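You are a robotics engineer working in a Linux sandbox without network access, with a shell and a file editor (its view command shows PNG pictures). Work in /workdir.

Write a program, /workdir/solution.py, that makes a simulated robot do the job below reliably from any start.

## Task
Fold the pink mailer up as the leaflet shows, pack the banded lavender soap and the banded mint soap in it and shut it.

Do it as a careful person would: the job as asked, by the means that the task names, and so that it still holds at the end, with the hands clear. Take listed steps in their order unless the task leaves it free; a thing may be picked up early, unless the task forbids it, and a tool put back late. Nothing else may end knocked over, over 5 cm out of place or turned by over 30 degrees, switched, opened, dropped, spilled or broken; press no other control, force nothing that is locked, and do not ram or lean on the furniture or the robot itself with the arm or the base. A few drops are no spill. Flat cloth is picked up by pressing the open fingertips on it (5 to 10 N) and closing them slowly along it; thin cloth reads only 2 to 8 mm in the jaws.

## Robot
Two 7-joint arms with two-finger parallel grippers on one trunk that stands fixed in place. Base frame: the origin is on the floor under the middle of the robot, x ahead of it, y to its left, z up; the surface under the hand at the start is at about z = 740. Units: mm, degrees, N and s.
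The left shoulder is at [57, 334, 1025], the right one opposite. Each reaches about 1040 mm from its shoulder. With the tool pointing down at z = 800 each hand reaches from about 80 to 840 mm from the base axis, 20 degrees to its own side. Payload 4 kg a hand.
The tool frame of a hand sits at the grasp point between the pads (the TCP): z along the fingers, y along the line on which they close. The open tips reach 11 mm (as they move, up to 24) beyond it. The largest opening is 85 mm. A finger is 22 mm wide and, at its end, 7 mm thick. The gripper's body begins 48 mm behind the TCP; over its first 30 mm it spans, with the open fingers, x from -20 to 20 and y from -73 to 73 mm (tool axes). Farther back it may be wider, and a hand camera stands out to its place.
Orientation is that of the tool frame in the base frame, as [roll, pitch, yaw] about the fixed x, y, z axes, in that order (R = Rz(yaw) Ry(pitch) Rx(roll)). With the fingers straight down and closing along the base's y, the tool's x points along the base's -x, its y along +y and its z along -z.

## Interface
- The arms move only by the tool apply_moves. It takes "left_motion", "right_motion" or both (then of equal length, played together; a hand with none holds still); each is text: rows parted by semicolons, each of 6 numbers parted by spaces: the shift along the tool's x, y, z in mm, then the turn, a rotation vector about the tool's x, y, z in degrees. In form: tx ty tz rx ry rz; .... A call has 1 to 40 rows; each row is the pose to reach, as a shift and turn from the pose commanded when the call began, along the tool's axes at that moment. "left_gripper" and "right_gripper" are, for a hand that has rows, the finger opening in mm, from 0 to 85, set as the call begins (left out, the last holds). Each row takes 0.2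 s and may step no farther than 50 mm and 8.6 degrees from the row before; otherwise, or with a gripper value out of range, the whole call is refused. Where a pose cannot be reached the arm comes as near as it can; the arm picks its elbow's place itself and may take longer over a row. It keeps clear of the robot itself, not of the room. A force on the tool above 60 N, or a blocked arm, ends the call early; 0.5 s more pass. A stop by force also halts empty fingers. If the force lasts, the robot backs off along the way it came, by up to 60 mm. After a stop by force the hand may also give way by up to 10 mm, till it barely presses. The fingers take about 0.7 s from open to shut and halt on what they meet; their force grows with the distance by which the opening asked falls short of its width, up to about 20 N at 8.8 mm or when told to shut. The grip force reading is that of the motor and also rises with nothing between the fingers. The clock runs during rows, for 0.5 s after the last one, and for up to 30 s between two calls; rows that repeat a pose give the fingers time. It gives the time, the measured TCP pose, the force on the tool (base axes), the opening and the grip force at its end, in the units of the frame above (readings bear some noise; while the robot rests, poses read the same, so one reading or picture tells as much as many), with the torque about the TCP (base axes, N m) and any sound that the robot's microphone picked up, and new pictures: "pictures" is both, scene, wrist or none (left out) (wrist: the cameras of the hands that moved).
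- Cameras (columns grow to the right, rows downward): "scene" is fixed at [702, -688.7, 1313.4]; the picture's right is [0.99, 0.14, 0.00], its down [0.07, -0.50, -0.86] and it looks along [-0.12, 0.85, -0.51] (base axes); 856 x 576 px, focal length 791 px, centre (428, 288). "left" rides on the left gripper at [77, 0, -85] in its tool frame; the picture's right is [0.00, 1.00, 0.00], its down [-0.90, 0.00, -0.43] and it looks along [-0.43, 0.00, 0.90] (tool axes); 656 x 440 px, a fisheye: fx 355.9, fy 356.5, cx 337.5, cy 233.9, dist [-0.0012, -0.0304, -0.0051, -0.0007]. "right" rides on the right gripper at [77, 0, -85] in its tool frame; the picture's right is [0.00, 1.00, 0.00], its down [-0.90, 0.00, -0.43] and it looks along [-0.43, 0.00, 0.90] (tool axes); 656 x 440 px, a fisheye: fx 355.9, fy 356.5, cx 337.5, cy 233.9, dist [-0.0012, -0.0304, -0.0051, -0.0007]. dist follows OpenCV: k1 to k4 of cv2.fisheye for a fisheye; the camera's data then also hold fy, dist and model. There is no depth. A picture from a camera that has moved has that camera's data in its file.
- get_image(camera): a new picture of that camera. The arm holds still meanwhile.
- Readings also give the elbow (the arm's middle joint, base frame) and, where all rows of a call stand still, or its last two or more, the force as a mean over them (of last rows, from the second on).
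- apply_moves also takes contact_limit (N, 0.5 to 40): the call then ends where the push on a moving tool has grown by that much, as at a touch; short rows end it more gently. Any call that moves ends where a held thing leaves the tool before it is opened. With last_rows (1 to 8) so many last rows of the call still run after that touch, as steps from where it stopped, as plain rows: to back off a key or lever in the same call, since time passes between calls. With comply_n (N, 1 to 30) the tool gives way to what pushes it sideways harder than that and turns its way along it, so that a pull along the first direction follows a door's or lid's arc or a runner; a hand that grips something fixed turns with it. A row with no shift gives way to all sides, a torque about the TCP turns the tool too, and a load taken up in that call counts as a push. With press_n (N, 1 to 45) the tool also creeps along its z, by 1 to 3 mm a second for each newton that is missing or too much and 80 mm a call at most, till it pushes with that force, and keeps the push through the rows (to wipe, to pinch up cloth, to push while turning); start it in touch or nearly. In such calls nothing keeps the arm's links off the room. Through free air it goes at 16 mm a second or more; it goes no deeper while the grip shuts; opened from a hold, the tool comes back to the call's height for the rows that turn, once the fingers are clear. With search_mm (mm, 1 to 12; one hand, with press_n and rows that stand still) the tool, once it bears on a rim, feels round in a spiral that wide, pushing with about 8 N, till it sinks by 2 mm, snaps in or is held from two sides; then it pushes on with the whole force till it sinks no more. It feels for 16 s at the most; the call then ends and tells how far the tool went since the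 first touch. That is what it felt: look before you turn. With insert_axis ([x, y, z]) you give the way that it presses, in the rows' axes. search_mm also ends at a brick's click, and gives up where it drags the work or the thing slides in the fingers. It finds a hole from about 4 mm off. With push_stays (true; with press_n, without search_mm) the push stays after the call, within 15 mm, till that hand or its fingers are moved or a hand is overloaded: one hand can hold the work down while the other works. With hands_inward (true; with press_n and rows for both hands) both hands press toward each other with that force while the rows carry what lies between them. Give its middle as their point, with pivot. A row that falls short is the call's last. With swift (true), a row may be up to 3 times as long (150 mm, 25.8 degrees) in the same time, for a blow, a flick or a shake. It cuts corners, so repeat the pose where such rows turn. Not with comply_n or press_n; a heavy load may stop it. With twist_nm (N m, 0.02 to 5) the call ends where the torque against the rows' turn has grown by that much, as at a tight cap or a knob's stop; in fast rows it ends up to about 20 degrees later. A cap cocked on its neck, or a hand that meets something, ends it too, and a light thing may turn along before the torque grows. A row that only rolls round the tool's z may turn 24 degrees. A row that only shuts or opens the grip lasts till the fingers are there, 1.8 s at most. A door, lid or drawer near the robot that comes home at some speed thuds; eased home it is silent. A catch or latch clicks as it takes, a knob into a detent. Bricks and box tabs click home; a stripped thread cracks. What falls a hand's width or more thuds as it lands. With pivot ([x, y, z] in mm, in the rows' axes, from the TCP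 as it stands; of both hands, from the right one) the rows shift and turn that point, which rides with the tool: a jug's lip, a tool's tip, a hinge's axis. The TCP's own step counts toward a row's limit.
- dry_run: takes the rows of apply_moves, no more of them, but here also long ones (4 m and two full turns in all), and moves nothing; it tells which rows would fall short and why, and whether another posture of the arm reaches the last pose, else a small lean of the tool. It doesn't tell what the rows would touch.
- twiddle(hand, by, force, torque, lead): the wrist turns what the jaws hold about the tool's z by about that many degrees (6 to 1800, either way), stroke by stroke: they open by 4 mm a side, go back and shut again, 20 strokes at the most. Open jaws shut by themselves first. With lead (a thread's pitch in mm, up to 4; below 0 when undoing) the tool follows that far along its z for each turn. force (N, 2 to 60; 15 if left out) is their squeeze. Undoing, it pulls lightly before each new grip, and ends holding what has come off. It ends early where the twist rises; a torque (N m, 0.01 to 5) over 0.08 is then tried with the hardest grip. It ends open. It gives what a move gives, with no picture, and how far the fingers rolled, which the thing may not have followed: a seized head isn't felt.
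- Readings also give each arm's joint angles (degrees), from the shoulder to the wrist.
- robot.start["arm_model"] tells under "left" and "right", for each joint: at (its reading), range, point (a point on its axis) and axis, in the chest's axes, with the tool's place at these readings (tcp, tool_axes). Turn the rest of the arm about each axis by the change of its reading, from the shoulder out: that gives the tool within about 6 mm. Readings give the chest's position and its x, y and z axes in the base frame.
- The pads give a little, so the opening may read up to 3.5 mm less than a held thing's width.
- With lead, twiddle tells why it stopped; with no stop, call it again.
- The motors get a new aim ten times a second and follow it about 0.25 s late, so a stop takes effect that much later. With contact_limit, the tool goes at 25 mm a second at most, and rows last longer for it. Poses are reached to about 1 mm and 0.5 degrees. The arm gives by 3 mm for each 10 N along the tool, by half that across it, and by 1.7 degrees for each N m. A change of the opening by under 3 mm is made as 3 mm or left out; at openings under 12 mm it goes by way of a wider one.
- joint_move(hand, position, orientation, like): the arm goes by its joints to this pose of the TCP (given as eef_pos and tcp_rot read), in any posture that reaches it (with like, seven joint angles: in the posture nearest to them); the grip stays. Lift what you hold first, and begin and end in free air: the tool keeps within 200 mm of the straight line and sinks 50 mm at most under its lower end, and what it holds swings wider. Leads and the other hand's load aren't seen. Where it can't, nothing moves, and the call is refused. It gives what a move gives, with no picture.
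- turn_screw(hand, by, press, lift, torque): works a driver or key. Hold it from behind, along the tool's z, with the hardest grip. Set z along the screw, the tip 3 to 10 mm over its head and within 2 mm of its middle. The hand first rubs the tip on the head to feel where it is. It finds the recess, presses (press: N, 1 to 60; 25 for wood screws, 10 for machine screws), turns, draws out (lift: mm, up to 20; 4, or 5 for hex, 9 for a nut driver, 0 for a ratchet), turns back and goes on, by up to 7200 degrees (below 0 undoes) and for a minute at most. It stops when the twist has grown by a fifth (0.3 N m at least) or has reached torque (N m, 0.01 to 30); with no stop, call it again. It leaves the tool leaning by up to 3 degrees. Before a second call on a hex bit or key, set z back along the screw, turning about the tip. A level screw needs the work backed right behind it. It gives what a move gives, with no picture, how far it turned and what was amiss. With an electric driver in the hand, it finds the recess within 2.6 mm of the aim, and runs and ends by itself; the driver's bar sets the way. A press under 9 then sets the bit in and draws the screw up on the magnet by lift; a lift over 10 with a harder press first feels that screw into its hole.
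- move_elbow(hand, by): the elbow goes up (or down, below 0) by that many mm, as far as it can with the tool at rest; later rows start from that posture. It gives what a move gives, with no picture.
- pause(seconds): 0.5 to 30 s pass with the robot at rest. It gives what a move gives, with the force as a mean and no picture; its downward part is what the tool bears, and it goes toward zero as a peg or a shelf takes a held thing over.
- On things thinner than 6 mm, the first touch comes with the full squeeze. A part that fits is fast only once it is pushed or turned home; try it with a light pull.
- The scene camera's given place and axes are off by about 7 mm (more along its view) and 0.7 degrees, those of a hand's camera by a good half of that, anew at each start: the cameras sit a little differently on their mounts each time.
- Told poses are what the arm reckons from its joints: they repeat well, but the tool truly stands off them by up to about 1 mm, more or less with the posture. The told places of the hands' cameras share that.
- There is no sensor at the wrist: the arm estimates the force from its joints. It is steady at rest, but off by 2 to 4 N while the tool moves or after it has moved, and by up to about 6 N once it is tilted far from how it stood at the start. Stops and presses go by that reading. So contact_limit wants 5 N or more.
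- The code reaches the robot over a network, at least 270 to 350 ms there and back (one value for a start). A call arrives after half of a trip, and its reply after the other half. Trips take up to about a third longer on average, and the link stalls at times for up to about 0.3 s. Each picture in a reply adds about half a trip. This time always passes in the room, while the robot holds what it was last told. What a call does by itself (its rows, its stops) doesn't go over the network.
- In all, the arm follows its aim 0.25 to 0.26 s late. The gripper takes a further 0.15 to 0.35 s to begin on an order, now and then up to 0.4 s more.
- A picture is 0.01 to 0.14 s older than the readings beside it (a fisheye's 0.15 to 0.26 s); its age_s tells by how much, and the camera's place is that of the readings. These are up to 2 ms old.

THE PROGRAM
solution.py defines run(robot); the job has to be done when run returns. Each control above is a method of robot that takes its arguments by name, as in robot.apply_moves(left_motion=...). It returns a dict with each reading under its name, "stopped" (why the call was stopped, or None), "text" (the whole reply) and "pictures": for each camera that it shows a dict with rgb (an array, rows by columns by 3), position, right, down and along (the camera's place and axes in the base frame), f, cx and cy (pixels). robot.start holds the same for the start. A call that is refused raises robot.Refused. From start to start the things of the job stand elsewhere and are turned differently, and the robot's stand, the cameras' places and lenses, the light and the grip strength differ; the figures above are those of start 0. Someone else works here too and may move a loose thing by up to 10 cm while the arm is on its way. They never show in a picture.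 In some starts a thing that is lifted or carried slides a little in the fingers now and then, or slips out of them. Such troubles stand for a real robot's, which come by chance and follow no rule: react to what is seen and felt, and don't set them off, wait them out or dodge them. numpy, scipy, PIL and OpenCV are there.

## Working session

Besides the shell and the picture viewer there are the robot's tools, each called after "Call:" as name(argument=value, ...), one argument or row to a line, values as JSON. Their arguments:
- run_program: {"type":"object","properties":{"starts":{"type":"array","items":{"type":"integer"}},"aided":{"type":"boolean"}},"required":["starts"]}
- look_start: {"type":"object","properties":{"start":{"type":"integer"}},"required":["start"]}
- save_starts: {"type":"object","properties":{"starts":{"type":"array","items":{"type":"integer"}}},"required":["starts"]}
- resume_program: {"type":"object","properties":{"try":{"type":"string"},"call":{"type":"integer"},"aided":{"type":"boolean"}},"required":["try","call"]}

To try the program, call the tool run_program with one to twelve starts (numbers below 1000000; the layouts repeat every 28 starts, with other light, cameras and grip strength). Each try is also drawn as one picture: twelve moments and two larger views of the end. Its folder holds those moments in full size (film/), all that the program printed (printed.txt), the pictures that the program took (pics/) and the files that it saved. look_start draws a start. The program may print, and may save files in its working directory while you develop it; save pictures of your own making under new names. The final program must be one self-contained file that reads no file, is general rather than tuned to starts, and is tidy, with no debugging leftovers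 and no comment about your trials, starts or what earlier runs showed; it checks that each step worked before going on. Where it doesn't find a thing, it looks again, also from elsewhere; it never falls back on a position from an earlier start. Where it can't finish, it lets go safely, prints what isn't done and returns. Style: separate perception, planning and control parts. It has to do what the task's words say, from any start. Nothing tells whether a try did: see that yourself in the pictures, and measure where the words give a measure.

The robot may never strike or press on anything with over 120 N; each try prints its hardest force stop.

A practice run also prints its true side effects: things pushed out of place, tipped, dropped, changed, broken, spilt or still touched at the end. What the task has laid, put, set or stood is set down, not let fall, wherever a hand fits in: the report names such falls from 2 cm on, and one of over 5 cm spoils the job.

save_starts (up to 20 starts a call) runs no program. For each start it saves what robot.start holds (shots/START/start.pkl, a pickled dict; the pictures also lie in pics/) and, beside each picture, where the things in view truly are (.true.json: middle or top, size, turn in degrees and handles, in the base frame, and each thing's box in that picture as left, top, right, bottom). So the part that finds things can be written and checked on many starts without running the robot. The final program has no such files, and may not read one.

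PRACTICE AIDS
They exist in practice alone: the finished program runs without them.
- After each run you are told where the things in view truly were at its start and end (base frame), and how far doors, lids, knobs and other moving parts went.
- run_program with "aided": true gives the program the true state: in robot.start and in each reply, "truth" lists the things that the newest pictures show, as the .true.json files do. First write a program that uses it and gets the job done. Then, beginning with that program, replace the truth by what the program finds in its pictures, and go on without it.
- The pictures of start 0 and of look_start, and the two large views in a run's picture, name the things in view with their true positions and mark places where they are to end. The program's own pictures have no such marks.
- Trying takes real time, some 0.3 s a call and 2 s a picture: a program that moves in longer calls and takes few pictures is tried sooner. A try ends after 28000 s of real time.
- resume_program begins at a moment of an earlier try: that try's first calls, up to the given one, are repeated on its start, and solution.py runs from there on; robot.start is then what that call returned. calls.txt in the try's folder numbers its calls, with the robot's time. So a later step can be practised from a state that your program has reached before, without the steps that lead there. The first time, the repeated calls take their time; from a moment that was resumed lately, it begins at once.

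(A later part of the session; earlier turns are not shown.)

```bash
cd /workdir && wc -l src/*.py && cat tmp/x9.py && cat mk && cat dev/log.py
```

```text
   138 src/00_head.py
    96 src/05_card.py
    34 src/10_hand.py
   368 src/20_see.py
   109 src/30_arm.py
   337 src/40_strokes.py
   174 src/50_route.py
   114 src/55_steps.py
   216 src/57_sites.py
   112 src/60_control.py
   151 src/65_pilot.py
   212 src/70_job.py
  2061 total
def pry2(edge, lead, squeeze, rise, follow, z0=-0.5, wait=1, spin=0.0):
    yaw, X = 6 * lead, edge.length
    roll = lambda h: lead * np.degrees(np.arcsin(h / 2 / edge.half))
    def spun(hand_pose, which, x):
        pivot = np.array([x, which * edge.half, rise])
        return edge.frame @ pose((-spin,0,0)) @ pose(pivot, rot('z', -yaw)) @ pose(-pivot) @ inverse(edge.frame) @ hand_pose
    meet = [edge.finger(X + gap, z, lead, yaw=yaw) for gap, z in ((8, 8), (6,3),(4, z0), (0,z0), (-squeeze, z0))]
    meet += meet[-1:] * wait
    lift = [edge.finger(X - squeeze - follow * z / rise, z + z0, lead, yaw=yaw, roll=roll(z)) for z in (rise / 2, rise)]
    lift.append(spun(lift[-1], lead, X - squeeze - follow))
    lift.append(spun(lift[-1], -lead, X - squeeze - follow - spin))
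    return meet, lift, roll(rise)
def experiment(J):
    H=J.hands; step=J.recipe.walls[2]; ahead=J.recipe.walls[2:]+J.recipe.lid
    if J.grasp is None or J.grasp not in [w[0] for w in step.ways]:
        J.find_room(ahead,1)
        grasp,stroke=way=J.sites.best_way(step,J.mailer,list(J.soaps.values()),J.grasp)
        J.take(grasp,passing=J.sites.passing(way,J.mailer.place)); J.look(stroke.hand); J.flush(); J.save('x'); J.index-=1
    hand=OTHER[J.grasp.hand]; edge=Edge(0, 250, 0, 71.5, 12, camera_inward=True)
    def tplace():
        b=np.array(J.truth['pink mailer']['centre'][:2]); f=np.array(J.truth['pink mailer tuck flap']['centre'][:2]); return np.r_[b,bearing(f-b)-90]
    def rep(tag):
        t=J.true_mailer(); a=dict(zip(map(SHORT,Mailer.NAMES),t.angles)); h=196*sin(a['BW'])+131*sin(a['L'])+26*sin(a['TF'])
        F=J.mailer.frame; d=apply(inverse(F),apply(on_table(*tplace()),(71.5,250,0)))-(71.5,250,0)
        return '%s h%.1f x%.1f g%s F%s'%(tag,h,d[0],F[:3,:3].T@H.give(hand),(F[:3,:3].T@H.reading[hand+'_force']).round())
    def trial(tag,parts):
        J.mailer=J.mailer.at(tplace()); F=J.mailer.frame
        s=Stroke(hand,[Move([edge.finger(79.5,20)],12)]+[Move(p) for p in parts]+[Move([shifted(parts[-1][-1],25,0,10),edge.finger(95,40)])])
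        if H.aim[hand][2,3]>850: J.travel(hand,[F@p for p in poses_of(J.recipe.walls[2].ways[hand=='right'][1].moves)])
        out=[]
        for i,m in enumerate(s.moves):
            H.play(hand,[m],F)
            if 0<i<len(s.moves)-1: out.append(rep(''))
        print(tag,'|'.join(out),rep('  end')[:11],flush=True)
    def under(roll,inw,n=2):
        return [edge.finger(edge.length - inw - more, 183 * sin(a), -1, up, -6 * left, roll * left, pitch, Y=183 * (cos(a) - 1))
                 for a, up, pitch, left, more in ((3.5, 5, 8, 0.7, 1), (5, 5, 22, 0.3, 2), (7, 8, 37, 0, 2))[:n]]
    o=OTHER[hand]
    print('place',tplace(),J.mailer.place)
    for extra in (0,7):
        H.move(o,[raised(H.aim[o],-extra)],settle=2); print('hold',H.reading[o+'_force'],H.give(o))
        m,l,r=pry2(edge,1,4.5,7,1,wait=0)
        trial('push',[m,m[-1:],m[-1:]*5,[edge.finger(71.5-9,-0.5,1,yaw=6)]])
        trial('old',[m,l,under(r,5.5)])
        m,l,r=pry2(edge,1,2,7,5,spin=1.5,wait=0)
        trial('follow',[m+l[:2],l[2:]])
        trial('follow1',[m+l+under(r,11)])
    print(tplace())
#!/usr/bin/env python
"""mk [state.pkl] [experiment.py]"""
import sys,glob,zlib,base64
s=''.join(open(f).read() for f in sorted(glob.glob('/workdir/src/*.py'))+['/workdir/dev/log.py'])
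for a in sys.argv[1:]: s+='\nSTATE=%r\n'%base64.b64encode(zlib.compress(open(a,'rb').read())).decode() if a.endswith('.pkl') else '\n'+open(a).read()
open('/workdir/solution.py','w').write(s)

# ---- development wrapper
import time, pickle, traceback, zlib, base64
np.set_printoptions(precision=1, suppress=True, linewidth=200)
OFFLINE = False
SHORT = lambda n: ''.join(w[0] for w in n.split()).upper()

class DevJob(Job):
    VERBOSE = False
    def __init__(self, robot):
        super().__init__(robot)
        self.truth, self.line, self.t0, self.n = {}, [], time.time(), 0
        self.spent = {}
        hands = self.hands; call, picture = hands.call, hands.picture
        def note(o):
            self.n += 1
            for t in o.get('truth') or []: self.truth[t['name']] = t
        def call2(control, **kw):
            t = hands.reading['time_s']
            try: return call(control, **kw)
            finally:
                c = self.spent.setdefault(control, [0, 0]); c[0] += 1; c[1] += round(hands.reading['time_s'] - t)
                note(hands.reading)
                if hands.reading['stopped']: self.say('STOP[%d] %s' % (self.n, hands.reading['stopped'][:70]))
                if hands.reading.get('heard'): self.say('heard:' + hands.reading['heard'])
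        def picture2(camera):
            o = robot.get_image(camera=camera); note(o); self.pics.append((camera, o['pictures'][camera], o.get('truth'))); return o['pictures'][camera]
        hands.call, hands.picture, self.pics = call2, picture2, []
        route = self.planner.route
        def route2(trip):
            r = route(trip)
            if r.score < -8: pickle.dump({**trip.__dict__, 'mailer': (trip.mailer.place, trip.mailer.angles)}, open('%sroute_%03d.pkl' % ('/workdir/tmp/' * OFFLINE, self.n), 'wb'))
            self.last_route[trip.hand] = 'rt%s%.0f(%s)' % (trip.hand[0], r.score, self.why(trip, r)) if r.score < 4 or self.VERBOSE else None
            return r
        self.last_route, self.index = {}, 0
        if 'STATE' in globals(): self.restore(pickle.loads(zlib.decompress(base64.b64decode(STATE))))
        self.planner.route = route2
    def why(self, trip, r):
        P = self.planner; arm = P.arms[trip.hand]; others, joints, now, poses, mailer, other_holds = trip.others, trip.joints, trip.now, trip.poses, trip.mailer, trip.other_holds
        drop, q = r.swings[-1]; course, short = arm.follow(q[None], key_poses([drop] + poses)[None]); balls = arm.balls(course)
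        risen, sh = arm.follow(joints[None], key_poses([now, r.rise])[None]); legs = [risen[0, -1]] + [q for _, q in r.swings]
        sw = min(P.swing_clearance(trip, a, b[None], keep_out(mailer))[0] for a, b in zip(legs, legs[1:]))
        v = dict(j=arm.margin(course).min(), t=trunk_clearance(balls).min() / 2, r=P.room.clearance(balls, RADII).min() / 2 + 5, a=arm_clearance(balls, others, not other_holds).min() / 2 + 5, sw=sw - 15, sh=15 - 3 * short[0], up=15 - 3 * sh[0])
        return ' '.join('%s%.0f' % (k, x + 15 * (k == 'sw')) for k, x in v.items() if x < 12) + ' x%d' % len(r.swings) * (len(r.swings) > 1)
    def travel(self, hand, *a, **k):
        self.last_route[hand] = None
        try: super().travel(hand, *a, **k)
        finally:
            if self.last_route.get(hand): self.say(self.last_route[hand])
    def grasps(self):
        K = self.recipe; return K.pinches + K.presses + [g for s in K.walls + K.lid for g, _ in s.ways]
    def save(self, name):
        R = self.planner.room; self.index += 1
        pickle.dump(dict(index=self.index - 1, n=self.n, cameras={k: c.__dict__ for k, c in self.cameras.items()}, place=self.mailer.place, angles=self.mailer.angles, soaps=self.soaps, packed=self.packed,
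                         heights=R.heights.astype(np.int16), table=np.array(R.table, np.uint8), grasp=None if self.grasp is None else self.grasps().index(self.grasp), grasp_place=self.grasp_place,
                         aim=self.hands.aim, commanded=self.hands.commanded, width=self.hands.width), open('state_%03d.pkl' % self.n, 'wb'))
    def restore(self, s):
        for k, c in self.cameras.items(): c.__dict__.update(s['cameras'][k])
        self.mailer = Mailer(s['place'], s['angles']); self.soaps, self.packed, self.index, self.n = s['soaps'], s['packed'], s['index'], s['n']
        def carve(R, *a): R.heights, R.table = s['heights'].astype(float), s['table']
        old, Room.carve = Room.carve, carve; self.planner.room = Room([0]); Room.carve = old; self.sites = Sites(self.planner)
        self.grasp, self.grasp_place = None if s['grasp'] is None else self.grasps()[s['grasp']], s['grasp_place']
        if s['aim']: self.hands.aim, self.hands.commanded, self.hands.width = s['aim'], s['commanded'], s['width']
    def tasks(self): return list(super().tasks())[self.index:]
    def say(self, text): self.line.append(text)
    def flush(self):
        if self.line: print(' '.join(self.line), flush=True); self.line = []
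    def true_mailer(self):
        t = self.truth.get('pink mailer')
        if t is None: return None
        return Mailer((*t['centre'][:2], t['yaw']), [self.truth.get('pink mailer ' + n.replace('wing', 'lid wing'), {}).get('now', 0) for n in Mailer.NAMES])
    def errors(self):
        t = self.true_mailer()
        if t is None: return ''
        d = place_of(inverse(t.frame) @ self.mailer.frame)
        return 'e(%.1f %.1f %.1f)' % tuple(d) + ''.join(' %s%.0f/%.0f' % (SHORT(n), a, b) for n, a, b in zip(Mailer.NAMES, self.mailer.angles, t.angles) if abs(a - b) > 7)
    def look(self, hand, camera=-90, crease=None, variants=({},)):
        try: view = super().look(hand, camera, crease, variants)
        finally: self.say('L%d%s' % (self.n, hand[0]) + (' %s=%.0f' % (SHORT(crease), self.mailer[crease]) if crease else '') + ' ' + self.errors())
        return view
    def survey(self):
        super().survey(); self.say('%s %s' % (self.mailer.place, self.errors()))
        for n, p in self.soaps.items():
            t = self.truth.get('banded %s soap' % n)
            self.say('%s %s' % (n[0], p.round()) + (' e%s' % np.r_[p[:2] - t['centre'][:2], wrap(p[2] + 90 - t['yaw'], 180)] if t else ''))
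    def slide(self, grasp, poses, goal):
        self.say('slide%s %s>%s' % (grasp.hand[0], self.mailer.place.round(), goal.round())); super().slide(grasp, poses, goal)
    def pick_up(self, name, grips, halves=()):
        pick = super().pick_up(name, grips, halves)
        self.say('pick %s %s t%d s%d sc%.0f w%.0f' % (name[0], pick.hand[0], pick.grip.tilt, pick.grip.size, pick.score, self.hands.opening(pick.hand))); return pick
    def perform(self, stroke, *a, **k):
        self.say(('G' if isinstance(stroke, Grasp) else 'S') + '%d%s' % (self.n, stroke.hand[0])); super().perform(stroke, *a, **k)
    def persist(self, name, task):
        def task2(again):
            self.say('[%d %.0fs] %s:' % (self.n, self.hands.reading['time_s'], name.replace('folding the ', '')))
            if not again and not OFFLINE: self.save(name)
            try: task(again=again)
            finally: self.flush()
        return super().persist(name, task2)

def run(robot):
    job = DevJob(robot)
    try: experiment(job) if 'experiment' in globals() else job.run()
    except Exception: job.flush(); print(traceback.format_exc()[-1200:])
    t = job.true_mailer()
    if t is not None: print(' '.join('%s%.0f' % (SHORT(n), a) for n, a in zip(Mailer.NAMES[1:], t.angles[1:])))
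    print('calls', job.n, 'sim %.0f real %.0f' % (job.hands.reading['time_s'], time.time() - job.t0), job.spent)
    if not OFFLINE:
        pickle.dump(([(c, {k: v for k, v in p.items() if k != 'rgb'}, t) for c, p, t in job.pics], {k: c.__dict__ for k, c in job.cameras.items()}), open('log.pkl', 'wb'))

def show(J, tag, names='BW L LW LOW LWT LIW LFE LBE', hand=None):
    t = J.true_mailer(); a = dict(zip(map(SHORT, Mailer.NAMES), t.angles)); r = J.hands.reading
    print(tag, ' '.join('%s%.0f' % (n, a[n]) for n in names.split()), *([] if hand is None else ['w%.1f' % J.hands.opening(hand), 'give', J.mailer.frame[:3, :3].T @ J.hands.give(hand)]), *J.line, flush=True); J.line = []
def stepwise(J, stroke, names, tag=''):
    F = J.mailer.frame; J.travel(stroke.hand, [F @ p for p in poses_of(stroke.moves)])
    for i, m in enumerate(stroke.moves):
        J.hands.play(stroke.hand, [m], F); show(J, '%s%d' % (tag, i), names, stroke.hand)
def watch(J, tag, names, n=4, dt=3):
    out = []
    for i in range(n):
        t = J.true_mailer(); a = dict(zip(map(SHORT, Mailer.NAMES), t.angles)); out.append('/'.join('%.1f' % a[n] for n in names.split())); J.hands.call('pause', seconds=dt)
    print(tag, names, *out, flush=True)
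def go(J, hand, moves, names, tag):
    s = Stroke(hand, moves); F = J.mailer.frame; H = J.hands; J.travel(hand, [F @ p for p in poses_of(s.moves)])
    for i, m in enumerate(s.moves):
        H.play(hand, [m], F); J.say('F%s' % (F[:3, :3].T @ H.reading[hand + '_force']).round()); show(J, '%s%d' % (tag, i), names, hand)
```

```bash
cd /workdir && cat src/00_head.py src/05_card.py src/10_hand.py
```

```text
"""Folds the pink mailer, packs the two banded soaps in it and shuts it.

Parts: geometry (frames, the card and the hand), perception (pictures to poses and angles),
planning (hand paths, arm postures, the place to work at), control (calls to the robot), the job.
Units are mm, degrees, N and s. The mailer's frame lies on the table under the middle of its base,
with x to the right and y toward the lid.
"""
from dataclasses import dataclass, field, replace
from functools import partial

import cv2
import numpy as np
from scipy import ndimage
from scipy.optimize import least_squares
from scipy.spatial.transform import Rotation

# ======================================================================================== geometry

TABLE_Z = 740.0
HANDS = ('left', 'right')
SIDE = {'left': -1, 'right': 1}
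OTHER = {'left': 'right', 'right': 'left'}
OUTWARD = {'left': 180, 'right': 0}
UPRIGHT = np.eye(3)


def sin(degrees):
    return np.sin(np.radians(degrees))


def cos(degrees):
    return np.cos(np.radians(degrees))


def wrap(degrees, period=360):
    return (degrees + period / 2) % period - period / 2


def bearing(vector):
    vector = np.asarray(vector)
    return np.degrees(np.arctan2(vector[..., 1], vector[..., 0]))


def rot(axis, degrees):
    return Rotation.from_euler(axis, degrees, degrees=True).as_matrix()


def from_rotvec(degrees):
    return Rotation.from_rotvec(degrees, degrees=True).as_matrix()


def to_rotvec(matrix):
    return Rotation.from_matrix(matrix).as_rotvec(degrees=True)


def roll_pitch_yaw(matrix):
    yaw = bearing(matrix[:, 0])
    rest = rot('z', -yaw) @ matrix
    return [float(angle) for angle in (bearing((rest[1, 1], -rest[1, 2])), bearing((rest[0, 0], -rest[2, 0])), yaw)]


def leaning(toward, degrees):
    """Rotation that tips the vertical toward a bearing."""
    return from_rotvec(np.array([-sin(toward), cos(toward), 0]) * degrees)


def pose(position=(0, 0, 0), rotation=UPRIGHT):
    result = np.eye(4)
    result[:3, :3], result[:3, 3] = rotation, position
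    return result


def on_table(x, y, yaw):
    return pose((x, y, TABLE_Z), rot('z', yaw))


def place_of(frame):
    return np.array([frame[0, 3], frame[1, 3], bearing(frame[:, 0])])


def distance_between(place, other):
    """How far a point 100 mm from the middle moves at most, from one place (x, y, yaw) to another."""
    return np.linalg.norm(place[:2] - other[:2]) + 100 * abs(sin(wrap(place[2] - other[2]) / 2)) * 2


def inverse(frame):
    return pose(-frame[:3, :3].T @ frame[:3, 3], frame[:3, :3].T)


def apply(frame, points):
    return np.asarray(points, float) @ frame[:3, :3].T + frame[:3, 3]


def placed(places, points):
    """Points of a thing's own frame for each of many places (x, y, yaw); heights stay as they are."""
    x, y, yaw = np.asarray(places, float).T[..., None]
    moved = [x + cos(yaw) * points[:, 0] - sin(yaw) * points[:, 1], y + sin(yaw) * points[:, 0] + cos(yaw) * points[:, 1]]
    return np.stack(moved + [points[:, 2] + 0 * x], -1)


def shifted(frame, x=0.0, y=0.0, z=0.0):
    return pose((x, y, z)) @ frame


def raised(frame, height):
    return shifted(frame, z=height)


def backed(frame, distance):
    """The tool pose drawn back along its fingers."""
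    return frame @ pose((0, 0, -distance))


def between(first, last, share):
    turn = to_rotvec(first[:3, :3].T @ last[:3, :3])
    return pose(first[:3, 3] * (1 - share) + last[:3, 3] * share, first[:3, :3] @ from_rotvec(turn * share))


def glide(first, last, turns):
    """Poses on the straight way between two, with the hand rolled the short way round plus some full turns."""
    *_, z, w = Rotation.from_matrix(first[:3, :3].T @ last[:3, :3]).as_quat()
    roll = wrap(2 * bearing((w, z)))
    tipped, roll = last @ pose(rotation=rot('z', -roll)), roll - 360 * turns * np.sign(roll)
    shares = np.linspace(0, 1, 2 + int(abs(roll) / 30))[1:]
    return [between(first, tipped, share) @ pose(rotation=rot('z', roll * share)) for share in shares]


def subdivide(first, poses, step, turn):
    """The poses that follow the first one, with more put in so that no step is too long."""
    result = []
    for last in poses:
        change = inverse(first) @ last
        parts = max(1, np.linalg.norm(change[:3, 3]) / step, np.linalg.norm(to_rotvec(change[:3, :3])) / turn)
        parts = int(np.ceil(parts - 1e-6))
        result += [between(first, last, (i + 1) / parts) for i in range(parts)]
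        first = last
    return result

CARD = 3.0           # thickness; the creases lie in its middle
HALF_DEPTH = 54.0    # from the middle of the base to the front and the back crease
HALF_WIDTH = 88.0    # and to the side creases
WALL = 65.0
LID = 104.5
RIM = 68.2           # top of a finished side wall
SOAP = (78.0, 50.0, 19.0)
SOAPS = ('lavender', 'mint')


def cut_pattern():
    """For each panel of the flat blank: the panel that it hangs on, a point and the axis of its crease, its outline."""
    def across(half):
        return half + [(-x, y) for x, y in half[::-1]]

    def lengthwise(half):
        return half + [(x, -y) for x, y in half[::-1]]

    panels = {
        'base': (None, (0, 0), (1, 0), across([(88, -54), (88, 54)])),
        'front wall': ('base', (0, -54), (-1, 0), across([(4, -109), (9, -113), (10, -118.5), (85, -118.5), (85, -54)])),
        'back wall': ('base', (0, 54), (1, 0), across([(85, 54), (85, 119)])),
        'lid': ('back wall', (0, 119), (1, 0), across([(77, 119), (77, 223.5)])),
        'tuck flap': ('lid', (0, 223.5), (1, 0),
                      across([(71.5, 223.5), (71.5, 262), (68.8, 272), (61.5, 279.3), (51.5, 282)]))}
    ear = [(85, 57.8), (131, 57.8), (135, 60), (135, 100), (110, 114.5), (85, 117)]
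    for hand, side in SIDE.items():
        for name, parent, x, outline in (
                ('outer wall', 'base', 88, lengthwise([(88, -54.5), (153.2, -54.5)])),
                ('wall top', f'{hand} outer wall', 153.2, lengthwise([(153.2, -53), (160.1, -53)])),
                ('inner wall', f'{hand} wall top', 160.1,
                 lengthwise([(160.1, -51), (222, -48.5), (222, -38), (225, -36), (225, -20), (222, -18)])),
                ('front ear', 'front wall', 85, [(x, -y) for x, y in ear[::-1]]),
                ('back ear', 'back wall', 85, ear),
                ('wing', 'lid', 77, [(77, 121), (97, 127), (114, 137), (126, 151), (132, 167), (132, 198), (77, 217.5)])):
            panels[f'{hand} {name}'] = (parent, (x * side, 0), (0, -side), [(x * side, y) for x, y in outline[::side]])
    return panels


class Mailer:
    """The card as hinged panels: where its base lies (x, y, yaw) and the angle of each crease."""

    PATTERN = cut_pattern()
    NAMES = list(PATTERN)

    def __init__(self, place, angles=None):
        self.place = np.array(place, float)
        self.angles = np.zeros(len(self.NAMES)) if angles is None else np.array(angles, float)

    def __getitem__(self, name):
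        return self.angles[self.NAMES.index(name)]

    def bent(self, angles):
        return Mailer(self.place, [angles.get(name, now) for name, now in zip(self.NAMES, self.angles)])

    def at(self, place):
        return Mailer(place, self.angles)

    def spread(self):
        """By how much each angle may change unseen: hardly at a flat crease, more at a bent one."""
        return np.where(abs(self.angles) > 10, 4.0, 1.0) * (np.arange(len(self.NAMES)) > 0) + 1e-3

    @property
    def frame(self):
        return on_table(*self.place)

    def panel_frames(self):
        """For each panel, what takes the middle of the flat card to the mailer's frame."""
        frames = {None: pose((0, 0, CARD / 2))}
        for (name, (parent, (x, y), (a, b), _)), c, s in zip(self.PATTERN.items(), cos(self.angles), sin(self.angles)):
            turn = np.array([[c + a * a * (1 - c), 0, b * s], [0, c + b * b * (1 - c), -a * s], [-b * s, a * s, c]])
            frames[name] = frames[parent] @ pose((x, y, 0) - turn @ (x, y, 0), turn)
        return np.array([frames[name] for name in self.NAMES])

    def locate(self, panels, points, faces=0):
        """Points of the flat card in the mailer's frame; faces is 1 for the inside, -1 for the outside."""
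        flat = np.c_[points, faces * np.full(len(points), CARD / 2), np.ones(len(points))]
        return np.einsum('nij,nj->ni', self.panel_frames()[panels], flat)[:, :3]


def trace_outlines(spacing=7):
    """Points along the outlines of all panels: the panel of each, its place on the flat card, the outward direction."""
    rows = []
    for index, (*_, outline) in enumerate(Mailer.PATTERN.values()):
        for first, last in zip(np.array(outline, float), np.roll(outline, -1, axis=0)):
            length = np.linalg.norm(last - first)
            count = max(1, round(length / spacing))
            outward = np.array([last[1] - first[1], first[0] - last[0]]) / length
            rows += [(index, *(first + (last - first) * (i + 0.5) / count), *outward) for i in range(count)]
    rows = np.array(rows)
    return rows[:, 0].astype(int), rows[:, 1:3], rows[:, 3:]


EDGE_PANELS, EDGE_POINTS, EDGE_NORMALS = trace_outlines()



def fingertip_reach(width):
    """How far the fingertips stand beyond the TCP at an opening."""
    return np.sqrt(57.5 ** 2 - (width / 2 - 5.5) ** 2) - 33


def tool(point, camera, lean=UPRIGHT, width=0, offset=(0, 0, 0)):
    """Tool pose whose fingertips (their middle, plus an offset along the tool's axes) are at a point.

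    The hand points down with its camera toward a bearing, and is then tipped by the lean.
    """
    tip = np.array(offset, float) + (0, 0, fingertip_reach(width))
    return pose(point, lean @ rot('z', camera) @ np.diag([1.0, -1, -1])) @ pose(-tip)


def finger_outline(width):
    """Points along the outer edges of both fingers, in the tool's frame."""
    back = np.arange(100.0)
    y = width / 2 + np.interp(back, [0, 37, 38, 48, 75, 88], [7.5, 7.5, 20, 31, 55 - width / 4, 64 - width / 2])
    x = np.interp(back, [37, 38, 70, 72], [11, 14, 14, 19])
    return np.vstack([np.c_[i * x, j * y, fingertip_reach(width) - back] for i in (1, -1) for j in (1, -1)])


def touching(hand_pose, point, normal, counts=None, width=0, outline=None):
    """The pose shifted along a panel's normal till the fingers just touch it; counts picks the points that can."""
    points = apply(hand_pose, finger_outline(width) if outline is None else outline)
    if counts:
        points = points[counts(points)]
    return pose(normal * (CARD / 2 - ((points - point) @ normal).min())) @ hand_pose


def mirrored(hand_pose):
    return np.diag([-1, 1, 1, 1]) @ hand_pose @ np.diag([1, -1, 1, 1])
```

Call:
resume_program(
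  try="059_start299",
  call=131,
  aided=true,
)

```text
start 299: the program ran to its end; ended at 340 s after 0 calls; force stops 0; side effects: mailer is still touched; picture: runs/060_start299/film.png
truly, at the start (base frame, mm): pink mailer middle [455.0, -587.0, 741.0], turned -44.0 degrees; banded lavender soap middle [605.0, -272.0, 749.0], turned 54.0 degrees; pink mailer inside top [457.0, -584.0, 743.0], turned -44.0 degrees; banded mint soap middle [695.0, -720.0, 749.0], turned 105.0 degrees; pink mailer back wall middle [515.0, -524.0, 741.0], turned to -0.0 degrees (shut 90.0, open 0.0); pink mailer left back ear middle [436.0, -450.0, 741.0], turned to 0.0 degrees (shut 90.0, open 0.0); pink mailer left outer wall middle [368.0, -502.0, 741.0], turned to -0.0 degrees (shut 90.0, open 0.0); pink mailer left wall top middle [342.0, -477.0, 741.0], turned to 0.0 degrees (shut 90.0, open 0.0); pink mailer front wall middle [395.0, -648.0, 741.0], turned to 0.0 degrees (shut 90.0, open 0.0); pink mailer left front ear middle [317.0, -572.0, 741.0], turned to -0.0 degrees (shut 90.0, open 0.0); pink mailer left lid wing middle [501.0, -393.0, 741.0], turned to 0.0 degrees (shut 90.0, open 0.0); pink mailer lid middle [574.0, -463.0, 741.0], turned to -0.0 degrees (shut 90.0, open 0.0); pink mailer left inner wall middle [317.0, -453.0, 741.0], turned to 0.0 degrees (shut 90.0, open 0.0); pink mailer right back ear middle [592.0, -601.0, 741.0], turned to 0.0 degrees (shut 90.0, open 0.0); pink mailer right outer wall middle [542.0, -671.0, 741.0], turned to -0.0 degrees (shut 90.0, open 0.0); pink mailer right front ear middle [474.0, -723.0, 741.0], turned to -0.0 degrees (shut 90.0, open 0.0)
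truly, at the end (base frame, mm): pink mailer middle [381.0, -361.0, 741.0], turned -90.0 degrees; banded lavender soap middle [341.0, -801.0, 749.0], turned -60.0 degrees; pink mailer inside top [385.0, -361.0, 743.0], turned -90.0 degrees; banded mint soap middle [695.0, -720.0, 749.0], turned 105.0 degrees; pink mailer front wall middle [322.0, -361.0, 773.0], turned to 80.6 degrees (shut 90.0, open 0.0); pink mailer back wall middle [468.0, -361.0, 741.0], turned to 0.0 degrees (shut 90.0, open 0.0); pink mailer right outer wall middle [382.0, -482.0, 742.0], turned to 0.0 degrees (shut 90.0, open 0.0); pink mailer left outer wall middle [381.0, -240.0, 742.0], turned to 0.1 degrees (shut 90.0, open 0.0); pink mailer right front ear middle [320.0, -470.0, 772.0], turned to -5.0 degrees (shut 90.0, open 0.0); pink mailer left front ear middle [320.0, -253.0, 772.0], turned to -5.0 degrees (shut 90.0, open 0.0); pink mailer right back ear middle [467.0, -470.0, 742.0], turned to 0.3 degrees (shut 90.0, open 0.0); pink mailer left back ear middle [466.0, -252.0, 742.0], turned to 0.3 degrees (shut 90.0, open 0.0); pink mailer right wall top middle [382.0, -518.0, 742.0], turned to 0.4 degrees (shut 90.0, open 0.0); pink mailer left wall top middle [381.0, -204.0, 742.0], turned to -0.1 degrees (shut 90.0, open 0.0); pink mailer lid middle [553.0, -361.0, 742.0], turned to 0.0 degrees (shut 90.0, open 0.0); pink mailer right lid wing middle [553.0, -462.0, 742.0], turned to 0.1 degrees (shut 90.0, open 0.0)
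truly, parts that move: pink mailer back wall turns from 90 (shut) to 0 (open) degrees: -0 at the start, -0 to 0.1 on the way, 0 at the end; pink mailer left back ear turns from 90 (shut) to 0 (open) degrees: 0 at the start, 0 to 0.3 on the way, 0.3 at the end; pink mailer left outer wall turns from 90 (shut) to 0 (open) degrees: -0 at the start, -0 to 0.1 on the way, 0.1 at the end; pink mailer left wall top turns from 90 (shut) to 0 (open) degrees: 0 at the start, -0.1 to 0 on the way, -0.1 at the end; pink mailer front wall turns from 90 (shut) to 0 (open) degrees: 0 at the start, 0 to 89.9 on the way, 80.6 at the end; pink mailer left front ear turns from 90 (shut) to 0 (open) degrees: -0 at the start, -5 to -0 on the way, -5 at the end; pink mailer left lid wing turns from 90 (shut) to 0 (open) degrees: 0 at the start, 0 to 0.2 on the way, 0.2 at the end; pink mailer lid turns from 90 (shut) to 0 (open) degrees: -0 at the start, -0 to -0 on the way, 0 at the end
Traceback (most recent call last):
  File "solution.py", line 2164, in run
    try: experiment(job) if 'experiment' in globals() else job.run()
         ~~~~~~~~~~^^^^^
  File "solution.py", line 2229, in experiment
    print('place',tplace(),J.mailer.place)
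                  ~~~~~~^^
  File "solution.py", line 2211, in tplace
    b=np.array(J.truth['pink mailer']['centre'][:2]); f=np.array(J.truth['pink mailer tuck flap']['centre'][:2]); return np.r_[b,bearing(f-b)-90]
               ~~~~~~~^^^^^^^^^^^^^^^
KeyError: 'pink mailer'

calls 131 sim 340 real 0 {}
```

```bash
cd /workdir && cat src/40_strokes.py
```

```text
# Hand paths are written for the right hand in the mailer's frame; the left hand plays their mirror image.
# A crease keeps about 0.6 of the angle that it was bent to, so each is bent well past a right angle.

STIFFNESS = 2.8  # N per mm with which the arm gives along the tool


@dataclass
class Move:
    """Tool poses that are played in one go."""
    poses: list
    width: float = None  # opening of the jaws, set as the move begins
    settle: int = 0      # rows at rest after the last pose
    dwell: float = 0     # seconds to stay there
    step: float = 40     # longest row; short rows also turn less
    push: float = 0      # force with which the hand should then bear down
    clicks: int = 0      # the move is left out once so many clicks have been heard
    holds: tuple = None  # range of the opening at which the jaws should then have something between them


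def poses_of(moves):
    return [p for move in moves for p in move.poses]


def on_side(side, moves):
    return [replace(move, poses=[mirrored(p) for p in move.poses]) for move in moves] if side == 'left' else moves


class Hold:
    """Fingertips pressed down on the card."""

    def __init__(self, touch, width, force, hover=25):
        heights = (5, 1, -2, -6, -force / STIFFNESS - 1.5)
        self.touch, self.grip = touch, raised(touch, heights[-1])
        self.down = [Move([raised(touch, hover)], width),
                     Move([raised(touch, z) for z in heights], settle=1, step=25, push=force)]
        self.up = [Move([raised(touch, 10), raised(touch, hover)])]

    @classmethod
    def on_blank(cls, x, y, lean, camera, width=0, force=30, hover=25):
        touch = tool((x, y, 0), camera, leaning(0, lean), width)
        return cls(raised(touch, CARD - apply(touch, finger_outline(width))[:, 2].min()), width, force, hover)


class Edge:
    """Finger poses at the free edge of a flat panel: X runs outward from its crease, Y along it."""

    def __init__(self, x, y, outward, length, width, camera_inward):
        self.frame = pose((x, y, 0), rot('z', outward))
        self.length, self.width = length, width
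        self.facing = 1 if camera_inward else -1
        self.half = width / 2 + 7.5

    def finger(self, X, Z, which=0, up=0, yaw=0, roll=0, pitch=0, Y=0):
        """Puts a finger's inner side, up from its tip, at (X, Z); which is the finger at +Y or -Y."""
        lean = rot('y', pitch) @ rot('z', yaw) @ rot('x', roll)
        offset = (11 * self.facing, self.facing * which * self.half, -up)
        return self.frame @ tool((X, Y + which * self.half, Z), 90 + 90 * self.facing, lean, self.width, offset)

    def pry(self, lead, squeeze, rise, curl=0.0):
        """One finger lifts the edge by friction while the other stays low and then takes it on its face.

        Gives the moves and the hand's roll at their end.
        """
        yaw, X = 6 * lead, self.length

        def roll(height):
            return lead * np.degrees(np.arcsin(height / 2 / self.half))

        def spun(hand_pose, which):
            pivot = np.array([X - squeeze - curl * rise ** 2, which * self.half, rise])
            return self.frame @ pose(pivot, rot('z', -yaw)) @ pose(-pivot) @ inverse(self.frame) @ hand_pose

        meet = [self.finger(X + gap, z, lead, yaw=yaw) for gap, z in ((8, 8), (4, -0.5), (-squeeze, -0.5))]
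        lift = [self.finger(X - squeeze - curl * z * z, z - 0.5, lead, yaw=yaw, roll=roll(z)) for z in (rise / 2, rise)]
        lift.append(spun(lift[-1], lead))
        lift.append(spun(lift[-1], -lead))
        return [Move([self.finger(X + 8, 20)], self.width), Move(meet, step=6), Move(lift)], roll(rise)

    def push(self, angle, up=12, deeper=0):
        """Both fingers behind the panel when it stands at an angle."""
        radius = self.length - deeper - (up if angle > 90 else 0)
        return self.finger(radius * cos(angle) + 1.5 * sin(angle), 1.5 + radius * sin(angle) - 1.5 * cos(angle),
                           up=0 if angle > 90 else up)


class FrontWall:
    """Lifts the wall while the other hand holds close by, then creases it while that hand holds farther off."""

    def __init__(self):
        edge = Edge(35, -HALF_DEPTH, -90, 64.5, 20, camera_inward=False)
        self.lift, roll = edge.pry(-1, squeeze=8, rise=8, curl=1 / 130)
        path = [edge.finger(edge.length * cos(a) + 1.5 * sin(a) - 8, 1.5 + edge.length * sin(a) - 1.5 * cos(a),
                            1, 7, 6 * left, roll * left) for a, left in ((11, 0.75), (17, 0.5), (23, 0.25), (30, 0))]
        path += [edge.push(a, 7 + (a - 30) / 12, 7 * (90 - a) / 60) for a in np.linspace(37, 88, 8)]
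        self.lift.append(Move(path + [edge.push(a) for a in np.linspace(88, 30, 5)] + [edge.finger(66, 70)]))
        self.crease = [Move([edge.finger(68, 70), edge.finger(68, 20)], edge.width),
                       Move([edge.push(a) for a in np.linspace(30, 150, 12)], settle=1, dwell=2),
                       Move([edge.push(a) for a in np.linspace(150, 65, 8)] + [edge.finger(48, 85)])]
        self.holds = Hold.on_blank(-25, 5, 45, 90), Hold.on_blank(35, 25, 40, 90, force=25)


class BackWall:
    """Gets under the tuck flap's side edge, raises wall and lid as one, then creases the wall low down.

    The blank turns away a little under a push so far from the hold, so the finger keeps following it.
    The wall is creased very far: if it leant out later, its ears would prop the side walls open.
    """

    def __init__(self):
        edge = Edge(0, 250, 0, 71.5, 12, camera_inward=True)
        self.lift, roll = edge.pry(1, squeeze=4.5, rise=7, curl=1 / 50)
        under = [edge.finger(edge.length - inward, 183 * sin(a), -1, up, -6 * left, roll * left, pitch, Y=183 * (cos(a) - 1))
                 for a, up, pitch, left, inward in ((3.5, 5, 8, 0.7, 6.5), (5, 5, 22, 0.3, 7.5), (7, 8, 37, 0, 7.5),
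                                                    (10, 16, 48, 0, 6))]
        beside = shifted(self.behind(20), 90)
        self.lift += [Move(under), Move([self.behind(a) for a in (12, 20, 30, 40, 50, 60, 70, 60, 48, 37, 25)] + [beside], 0)]
        over = [self.behind(*row) for row in (
            (100, 187, 54, 48, 15), (110, 175, 54, 45, 28), (115, 140, 50, 42, 32), (120, 105, 45, 36, 35, 4),
            (126, 75, 40, 28, 35, 2), (134, 55, 30, 20, 30, 0), (141, 50, 10, 12, 0, 0), (150, 48, 5, 10, 0, 0),
            (160, 48, 5, 10, 0, 0), (175, 48, 5, 10, 0, 0))]
        back = over[::-1] + [self.behind(a) for a in (90, 80, 70)]
        self.crease = [Move([beside], 0), Move([self.behind(a) for a in np.linspace(20, 90, 8)] + over, settle=1, dwell=18),
                       Move(back + [shifted(back[-1], 70, 10, 10)])]
        self.holds = Hold.on_blank(-10, 8, 30, 0, force=40, hover=80), Hold.on_blank(168, 0, 20, 0, width=70, hover=80)

    @staticmethod
    def behind(angle, height=193, x=54, lean=50, toward=0, bend=6):
        """Fingers behind the wall at its angle, at a distance up from its crease; the lid bends on a little."""
        top = np.array([0, HALF_DEPTH + WALL * cos(angle), 1.5 + WALL * sin(angle)])
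        along = np.array([0, cos(angle + bend), sin(angle + bend)])
        normal = np.array([0, sin(angle + bend), -cos(angle + bend)])
        hand = tool(top + (x, 0, 0) + (height - WALL) * along, 180, leaning(toward, lean))
        return touching(hand, top, normal, lambda p: p[:, 0] < (71.5 if angle < 105 else 135))


class Pinch:
    """Holds the box by its front wall, which also sets that wall upright."""

    def __init__(self):
        def at(y):
            return tool((28, y, 16), 0, leaning(0, 18), CARD)

        self.touch = self.grip = at(-HALF_DEPTH)
        self.down = [Move([backed(at(-67), 75)], 54), Move([backed(at(-66), 35), self.grip], step=20),
                     Move([self.grip], 0, settle=3, holds=(0.7, 7)), Move([raised(self.grip, -4)])]
        self.up = [Move([self.grip], 26, settle=2), Move([backed(self.grip, 30), backed(self.grip, 85)])]


def fold_ear(end):
    """Folds the ear of the back wall (end 1) or the front wall (end -1) in."""
    root, out, inward = np.array([85, HALF_DEPTH * end, 1.5]), np.array([1, 0, 0]), np.array([0, -end, 0])

    def behind(angle):
        along, normal = cos(angle) * out + sin(angle) * inward, sin(angle) * out - cos(angle) * inward
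        lean = np.interp(angle, [45, 130], [42, 32]) if end > 0 else 30
        toward = np.interp(angle, [0, 110], [0, -50 if end > 0 else 15])
        hand = tool(root + 34 * along + (0, 0, 17 if end > 0 else 24), toward, leaning(toward, lean))
        return touching(hand, root, normal, lambda p: ((p - root) @ along < 52) & (p[:, 2] < WALL))

    path = [behind(a) for a in np.linspace(-5, 154 if end > 0 else 146, 14)]
    first = shifted(path[0], y=46) if end > 0 else behind(-30)
    return [Move([backed(first, 85)], 0), Move([first] + path, settle=1, dwell=4),
            Move(path[-2:4:-1] + [backed(path[5], 85)])]


def right_back_wall():
    """Pushes the flat wing forward: a back wall that leans out props the side wall open with its ear."""
    def at(x, y):
        return tool((x, y, 112), 0, leaning(0, 50))

    return [Move([at(170, 135)], 0), Move([at(100, 135), at(100, 79), at(100, 62)], settle=2, step=15),
            Move([at(100, 100), at(190, 100)])]


class SideWall:
    """Raises the side flap, rolls its inner wall over between the jaws and presses its tabs home."""

    def __init__(self):
        edge = Edge(HALF_WIDTH, 0, 0, 134, 12, camera_inward=True)
        self.lift, roll = edge.pry(1, squeeze=4, rise=7)
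        under = [edge.finger(edge.length * cos(a) - inward, edge.length * sin(a), -1, up, -6 * left, roll * left, pitch)
                 for a, up, pitch, left, inward in ((4.5, 5, 8, 0.7, 4), (7, 5, 20, 0.3, 3.5), (11, 8, 32, 0, 3),
                                                    (17, 14, 40, 0, 2))]
        self.lift.append(Move(under))
        rise = [self.behind(a, 12, d, 40, 180) for a, d in ((22, 50), (32, 46), (42, 42), (52, 38), (62, 35), (72, 33))]
        rise += [self.behind(80, 12, 33, 32, 180), self.behind(84, 12, 33, 30, 135, 8), self.behind(84, 12, 33, 30, 90, 15)]
        wide = 44
        over = [self.behind(91, bend, 34 - bend / 22, 25, 90, 15, wide) for bend in (15, 30, 45, 60, 75, 90)]
        over_again = [self.behind(a, 105, 30, 25, 90, 15, wide) for a in np.linspace(35, 91, 8)]
        down = [self.astride(42, wide, 18, 91), self.astride(34, wide, 9), self.astride(26, wide), self.astride(20, wide)]
        shut, away = self.astride(20, 10), shifted(self.above(0, 140), 40, -30)
        close = [Move(down), Move([self.astride(20, 24)], 24, settle=2), Move([shut], 0, settle=3, holds=(3, 16)),
                 Move([shut], 24, settle=2), Move([backed(shut, 85), away])]
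        opening = [self.behind(84, 12, 33, 30, 90, 15, wide * k) for k in (0.3, 0.6, 0.9, 1)]
        self.roll = self.lift + [Move(rise, 0), Move(opening, wide), Move(over)] + close
        self.roll_again = [Move([backed(over_again[0], 70)], wide), Move(over_again)] + close
        presses = [Move([self.above(y, z) for z in (88, 76, 71, 67, 63, 59, 59, 59, 70, 88)], clicks=2) for y in (4, -26, 24)]
        self.seat = [Move([away], 0, settle=2), Move([self.above(4, 100)])] + presses + [Move([self.above(0, 100), away])]

    @staticmethod
    def above(y, z):
        return tool((83, y, z), 90, rot('x', 15), offset=(11, 0, 0))

    @staticmethod
    def behind(angle, bend, distance, lean, camera, tilt=0, width=0):
        """The inner finger on the inner wall, at a distance from the wall top, which is bent over by so much."""
        def ray(degrees):
            return np.array([cos(degrees), 0, sin(degrees)])

        top = np.array([HALF_WIDTH, 0, 1.5]) + 65.2 * ray(angle) + 6.9 * ray(angle + bend / 2)
        along, outline = ray(angle + bend), finger_outline(width)
        hand = tool(top + distance * along, camera, rot('x', tilt) @ leaning(0, lean), width,
                    (0, -width / 2 - 3.75 if width else 0, 0))
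        return touching(hand, top, ray(angle + bend - 90), lambda p: (p - top) @ along < 63,
                        outline=outline[outline[:, 1] < 0] if width else outline)

    @staticmethod
    def astride(z, width, lean=0, x=89.5):
        """Jaws around the double wall, the outer finger against it."""
        return tool((x, 0, z), 90, rot('x', 15) @ leaning(0, lean), width, (0, width / 2, 0))


def hold_on_rim():
    """Holds the box by the outer edge of a finished side wall, clear of the lid's way."""
    hold = Hold(tool((89.6, -21, RIM), 0, leaning(0, 15), 40, (-3, 0, 0)), 40, 28)
    away = shifted(hold.touch, 60, -20, 70)
    hold.down.insert(0, Move([away], 40))
    hold.up.append(Move([away]))
    return hold


def lid_corner(lid, flap):
    """The tuck flap's crease, and the directions along the lid toward it and along the flap from it.

    The lid's angle is counted from upright, the flap's from the lid.
    """
    along_lid, along_flap = (np.array([0, -sin(a), cos(a)]) for a in (lid, lid + flap))
    return np.array([0, HALF_DEPTH, 1.5 + WALL]) + LID * along_lid, along_lid, along_flap


def fold_tuck(camera):
    """Takes the flap's side edge loosely between the jaws and rolls the hand, which puts no load on the box."""
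    def fork(lid, flap, play=0, x=58):
        corner, _, along = lid_corner(lid, flap)
        return tool(corner + 26 * along + (x, 0, 0), camera, rot('x', lid + flap + play) @ rot('y', 90), 6)

    bend = [fork(min(10, flap / 2), flap, 7) for flap in np.linspace(8, 104, 13)]
    rest = [fork(1, 57, x=x) for x in (58, 90, 150)]
    return [Move([fork(0, 0, x=150)], 56), Move([fork(0, 0)]), Move([fork(0, 0)], 6, settle=4),
            Move(bend, settle=1, dwell=6), Move([fork(6, 85, 3), rest[0]]), Move(rest[:1], 26, settle=2), Move(rest[1:])]


def fold_wing():
    def behind(angle):
        root = np.array([77, HALF_DEPTH + np.interp(angle, [70, 130], [0, 14]), 104])
        along, normal = np.array([cos(angle), -sin(angle), 0]), np.array([sin(angle), cos(angle), 0])
        toward = np.interp(angle, [0, 120], [0, -55])
        hand = tool(root + 40 * along, toward, leaning(toward, 44))
        return touching(hand, root, normal, lambda p: ((p - root) @ along < 56) & (p[:, 2] < 150))

    path = [behind(a) for a in np.linspace(-5, 172, 15)]
    return [Move([backed(behind(-35), 90)], 0), Move([behind(-35)] + path, settle=1, dwell=5),
            Move(path[-2:5:-1] + [backed(path[6], 85)])]


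class Lid:
    """Carries lid and tuck flap down between two fingertips, so that the flap goes in behind the front wall.

    The jaws come down wide, to get the rear finger behind the lid however it leans.
    """

    WIDE, WIDTH = 70, 44
    X = 35

    def __init__(self, camera, tilt):
        self.camera, self.tilt = camera, tilt
        down = [self.on_flap(*row) for row in ((-2, 52, 28), (-2, 68, 31), (1, 82, 36), (6, 98, 43))]
        carry = [self.astride(a, np.interp(a, [15, 40], [112, 122]), max(0, a - 20) * 0.7) for a in np.linspace(15, 66, 10)]
        corner, along, _ = lid_corner(66, 122)
        behind = (corner - self.tips(66, 122, 32) - rot('x', 32)[:, 1] * self.WIDTH / 2) @ along
        free = [self.on_lid(a, lean, behind) for a, lean in ((66, 22), (67, 11), (70, 0))]
        self.tuck = [Move([raised(down[0], 45)], self.WIDE), Move(down, step=15), Move(down[-1:], self.WIDTH, settle=2),
                     Move(carry), Move(free)]
        self.press = [Move([self.on_lid(a, 0, behind) for a in (75, 80, 85, 90, 93)], settle=1, dwell=10),
                      Move([self.on_lid(a, 0, behind) for a in (90, 87, 84, 80, 70)] + [raised(free[-1], 60)])]
        self.moves = self.tuck + self.press

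    def hand(self, point, lean=0, width=WIDTH):
        """The lower corners of the fingertips on either side of a point."""
        return tool(point + (self.X, 0, 0), self.camera, rot('x', lean) @ rot('y', self.tilt), width,
                    (11 * cos(self.camera), 0, 0))

    def on_flap(self, lid, flap, distance):
        corner, _, along = lid_corner(lid, flap)
        return self.hand(corner + distance * along + (0, self.WIDE / 2, 2), width=self.WIDE)

    def tips(self, lid, flap, lean):
        """The point between the fingertips when the rear one is on the lid and the front one on the flap."""
        corner, *directions = lid_corner(lid, flap)
        normals = np.array([(d[2], -d[1]) for d in directions])
        half = rot('x', lean)[1:, 1] * self.WIDTH / 2
        return np.r_[0, np.linalg.solve(normals, (normals * [corner[1:] - half, corner[1:] + half]).sum(1) + CARD / 2)]

    def astride(self, lid, flap, lean):
        return self.hand(self.tips(lid, flap, lean), lean)

    def on_lid(self, lid, lean, behind):
        corner, along, _ = lid_corner(lid, 90)
        tip = corner - behind * along + CARD / 2 * np.array([0, along[2], -along[1]])
        return self.hand(tip - rot('x', lean)[:, 1] * self.WIDTH / 2, lean)


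class SoapGrip:
    """Takes a soap across its width, or across its length, in a frame whose x is the line on which the jaws close.

    The hand is tipped toward -y, which lengthens its reach and keeps it off the lid.
    """

    def __init__(self, tilt, camera, size=SOAP[1]):
        self.tilt, self.size = tilt, size
        self.grip = grip = tool((0, 0, 4 + 11 * sin(tilt)), camera, rot('x', tilt), size)
        wide = min(85, size + 30)
        self.hover = [Move([raised(grip, 110)], wide)]
        self.take = [Move([raised(grip, z) for z in (60, 40, 20, 10, 4)], step=25),
                     Move([grip], 0, settle=3, holds=(size - 6, size + 4)), Move([raised(grip, 30)])]

    def frame(self, soap, turn):
        return on_table(soap[0], soap[1], soap[2] + turn + 90 * (self.size != SOAP[1]))

    def soap_place(self, frame):
        return place_of(frame) - (0, 0, 90 * (self.size != SOAP[1]))

    def in_box(self, half, box):
        """Where the hand lays the soap; it leans toward the middle, or its knuckles would meet the side wall."""
        laid = pose((-12, self.tilt / 5, CARD), rot('y', 18)) @ pose((-self.size / 2, 0, 0)) @ self.grip
        return box @ (laid if half == 'left' else mirrored(laid))
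```

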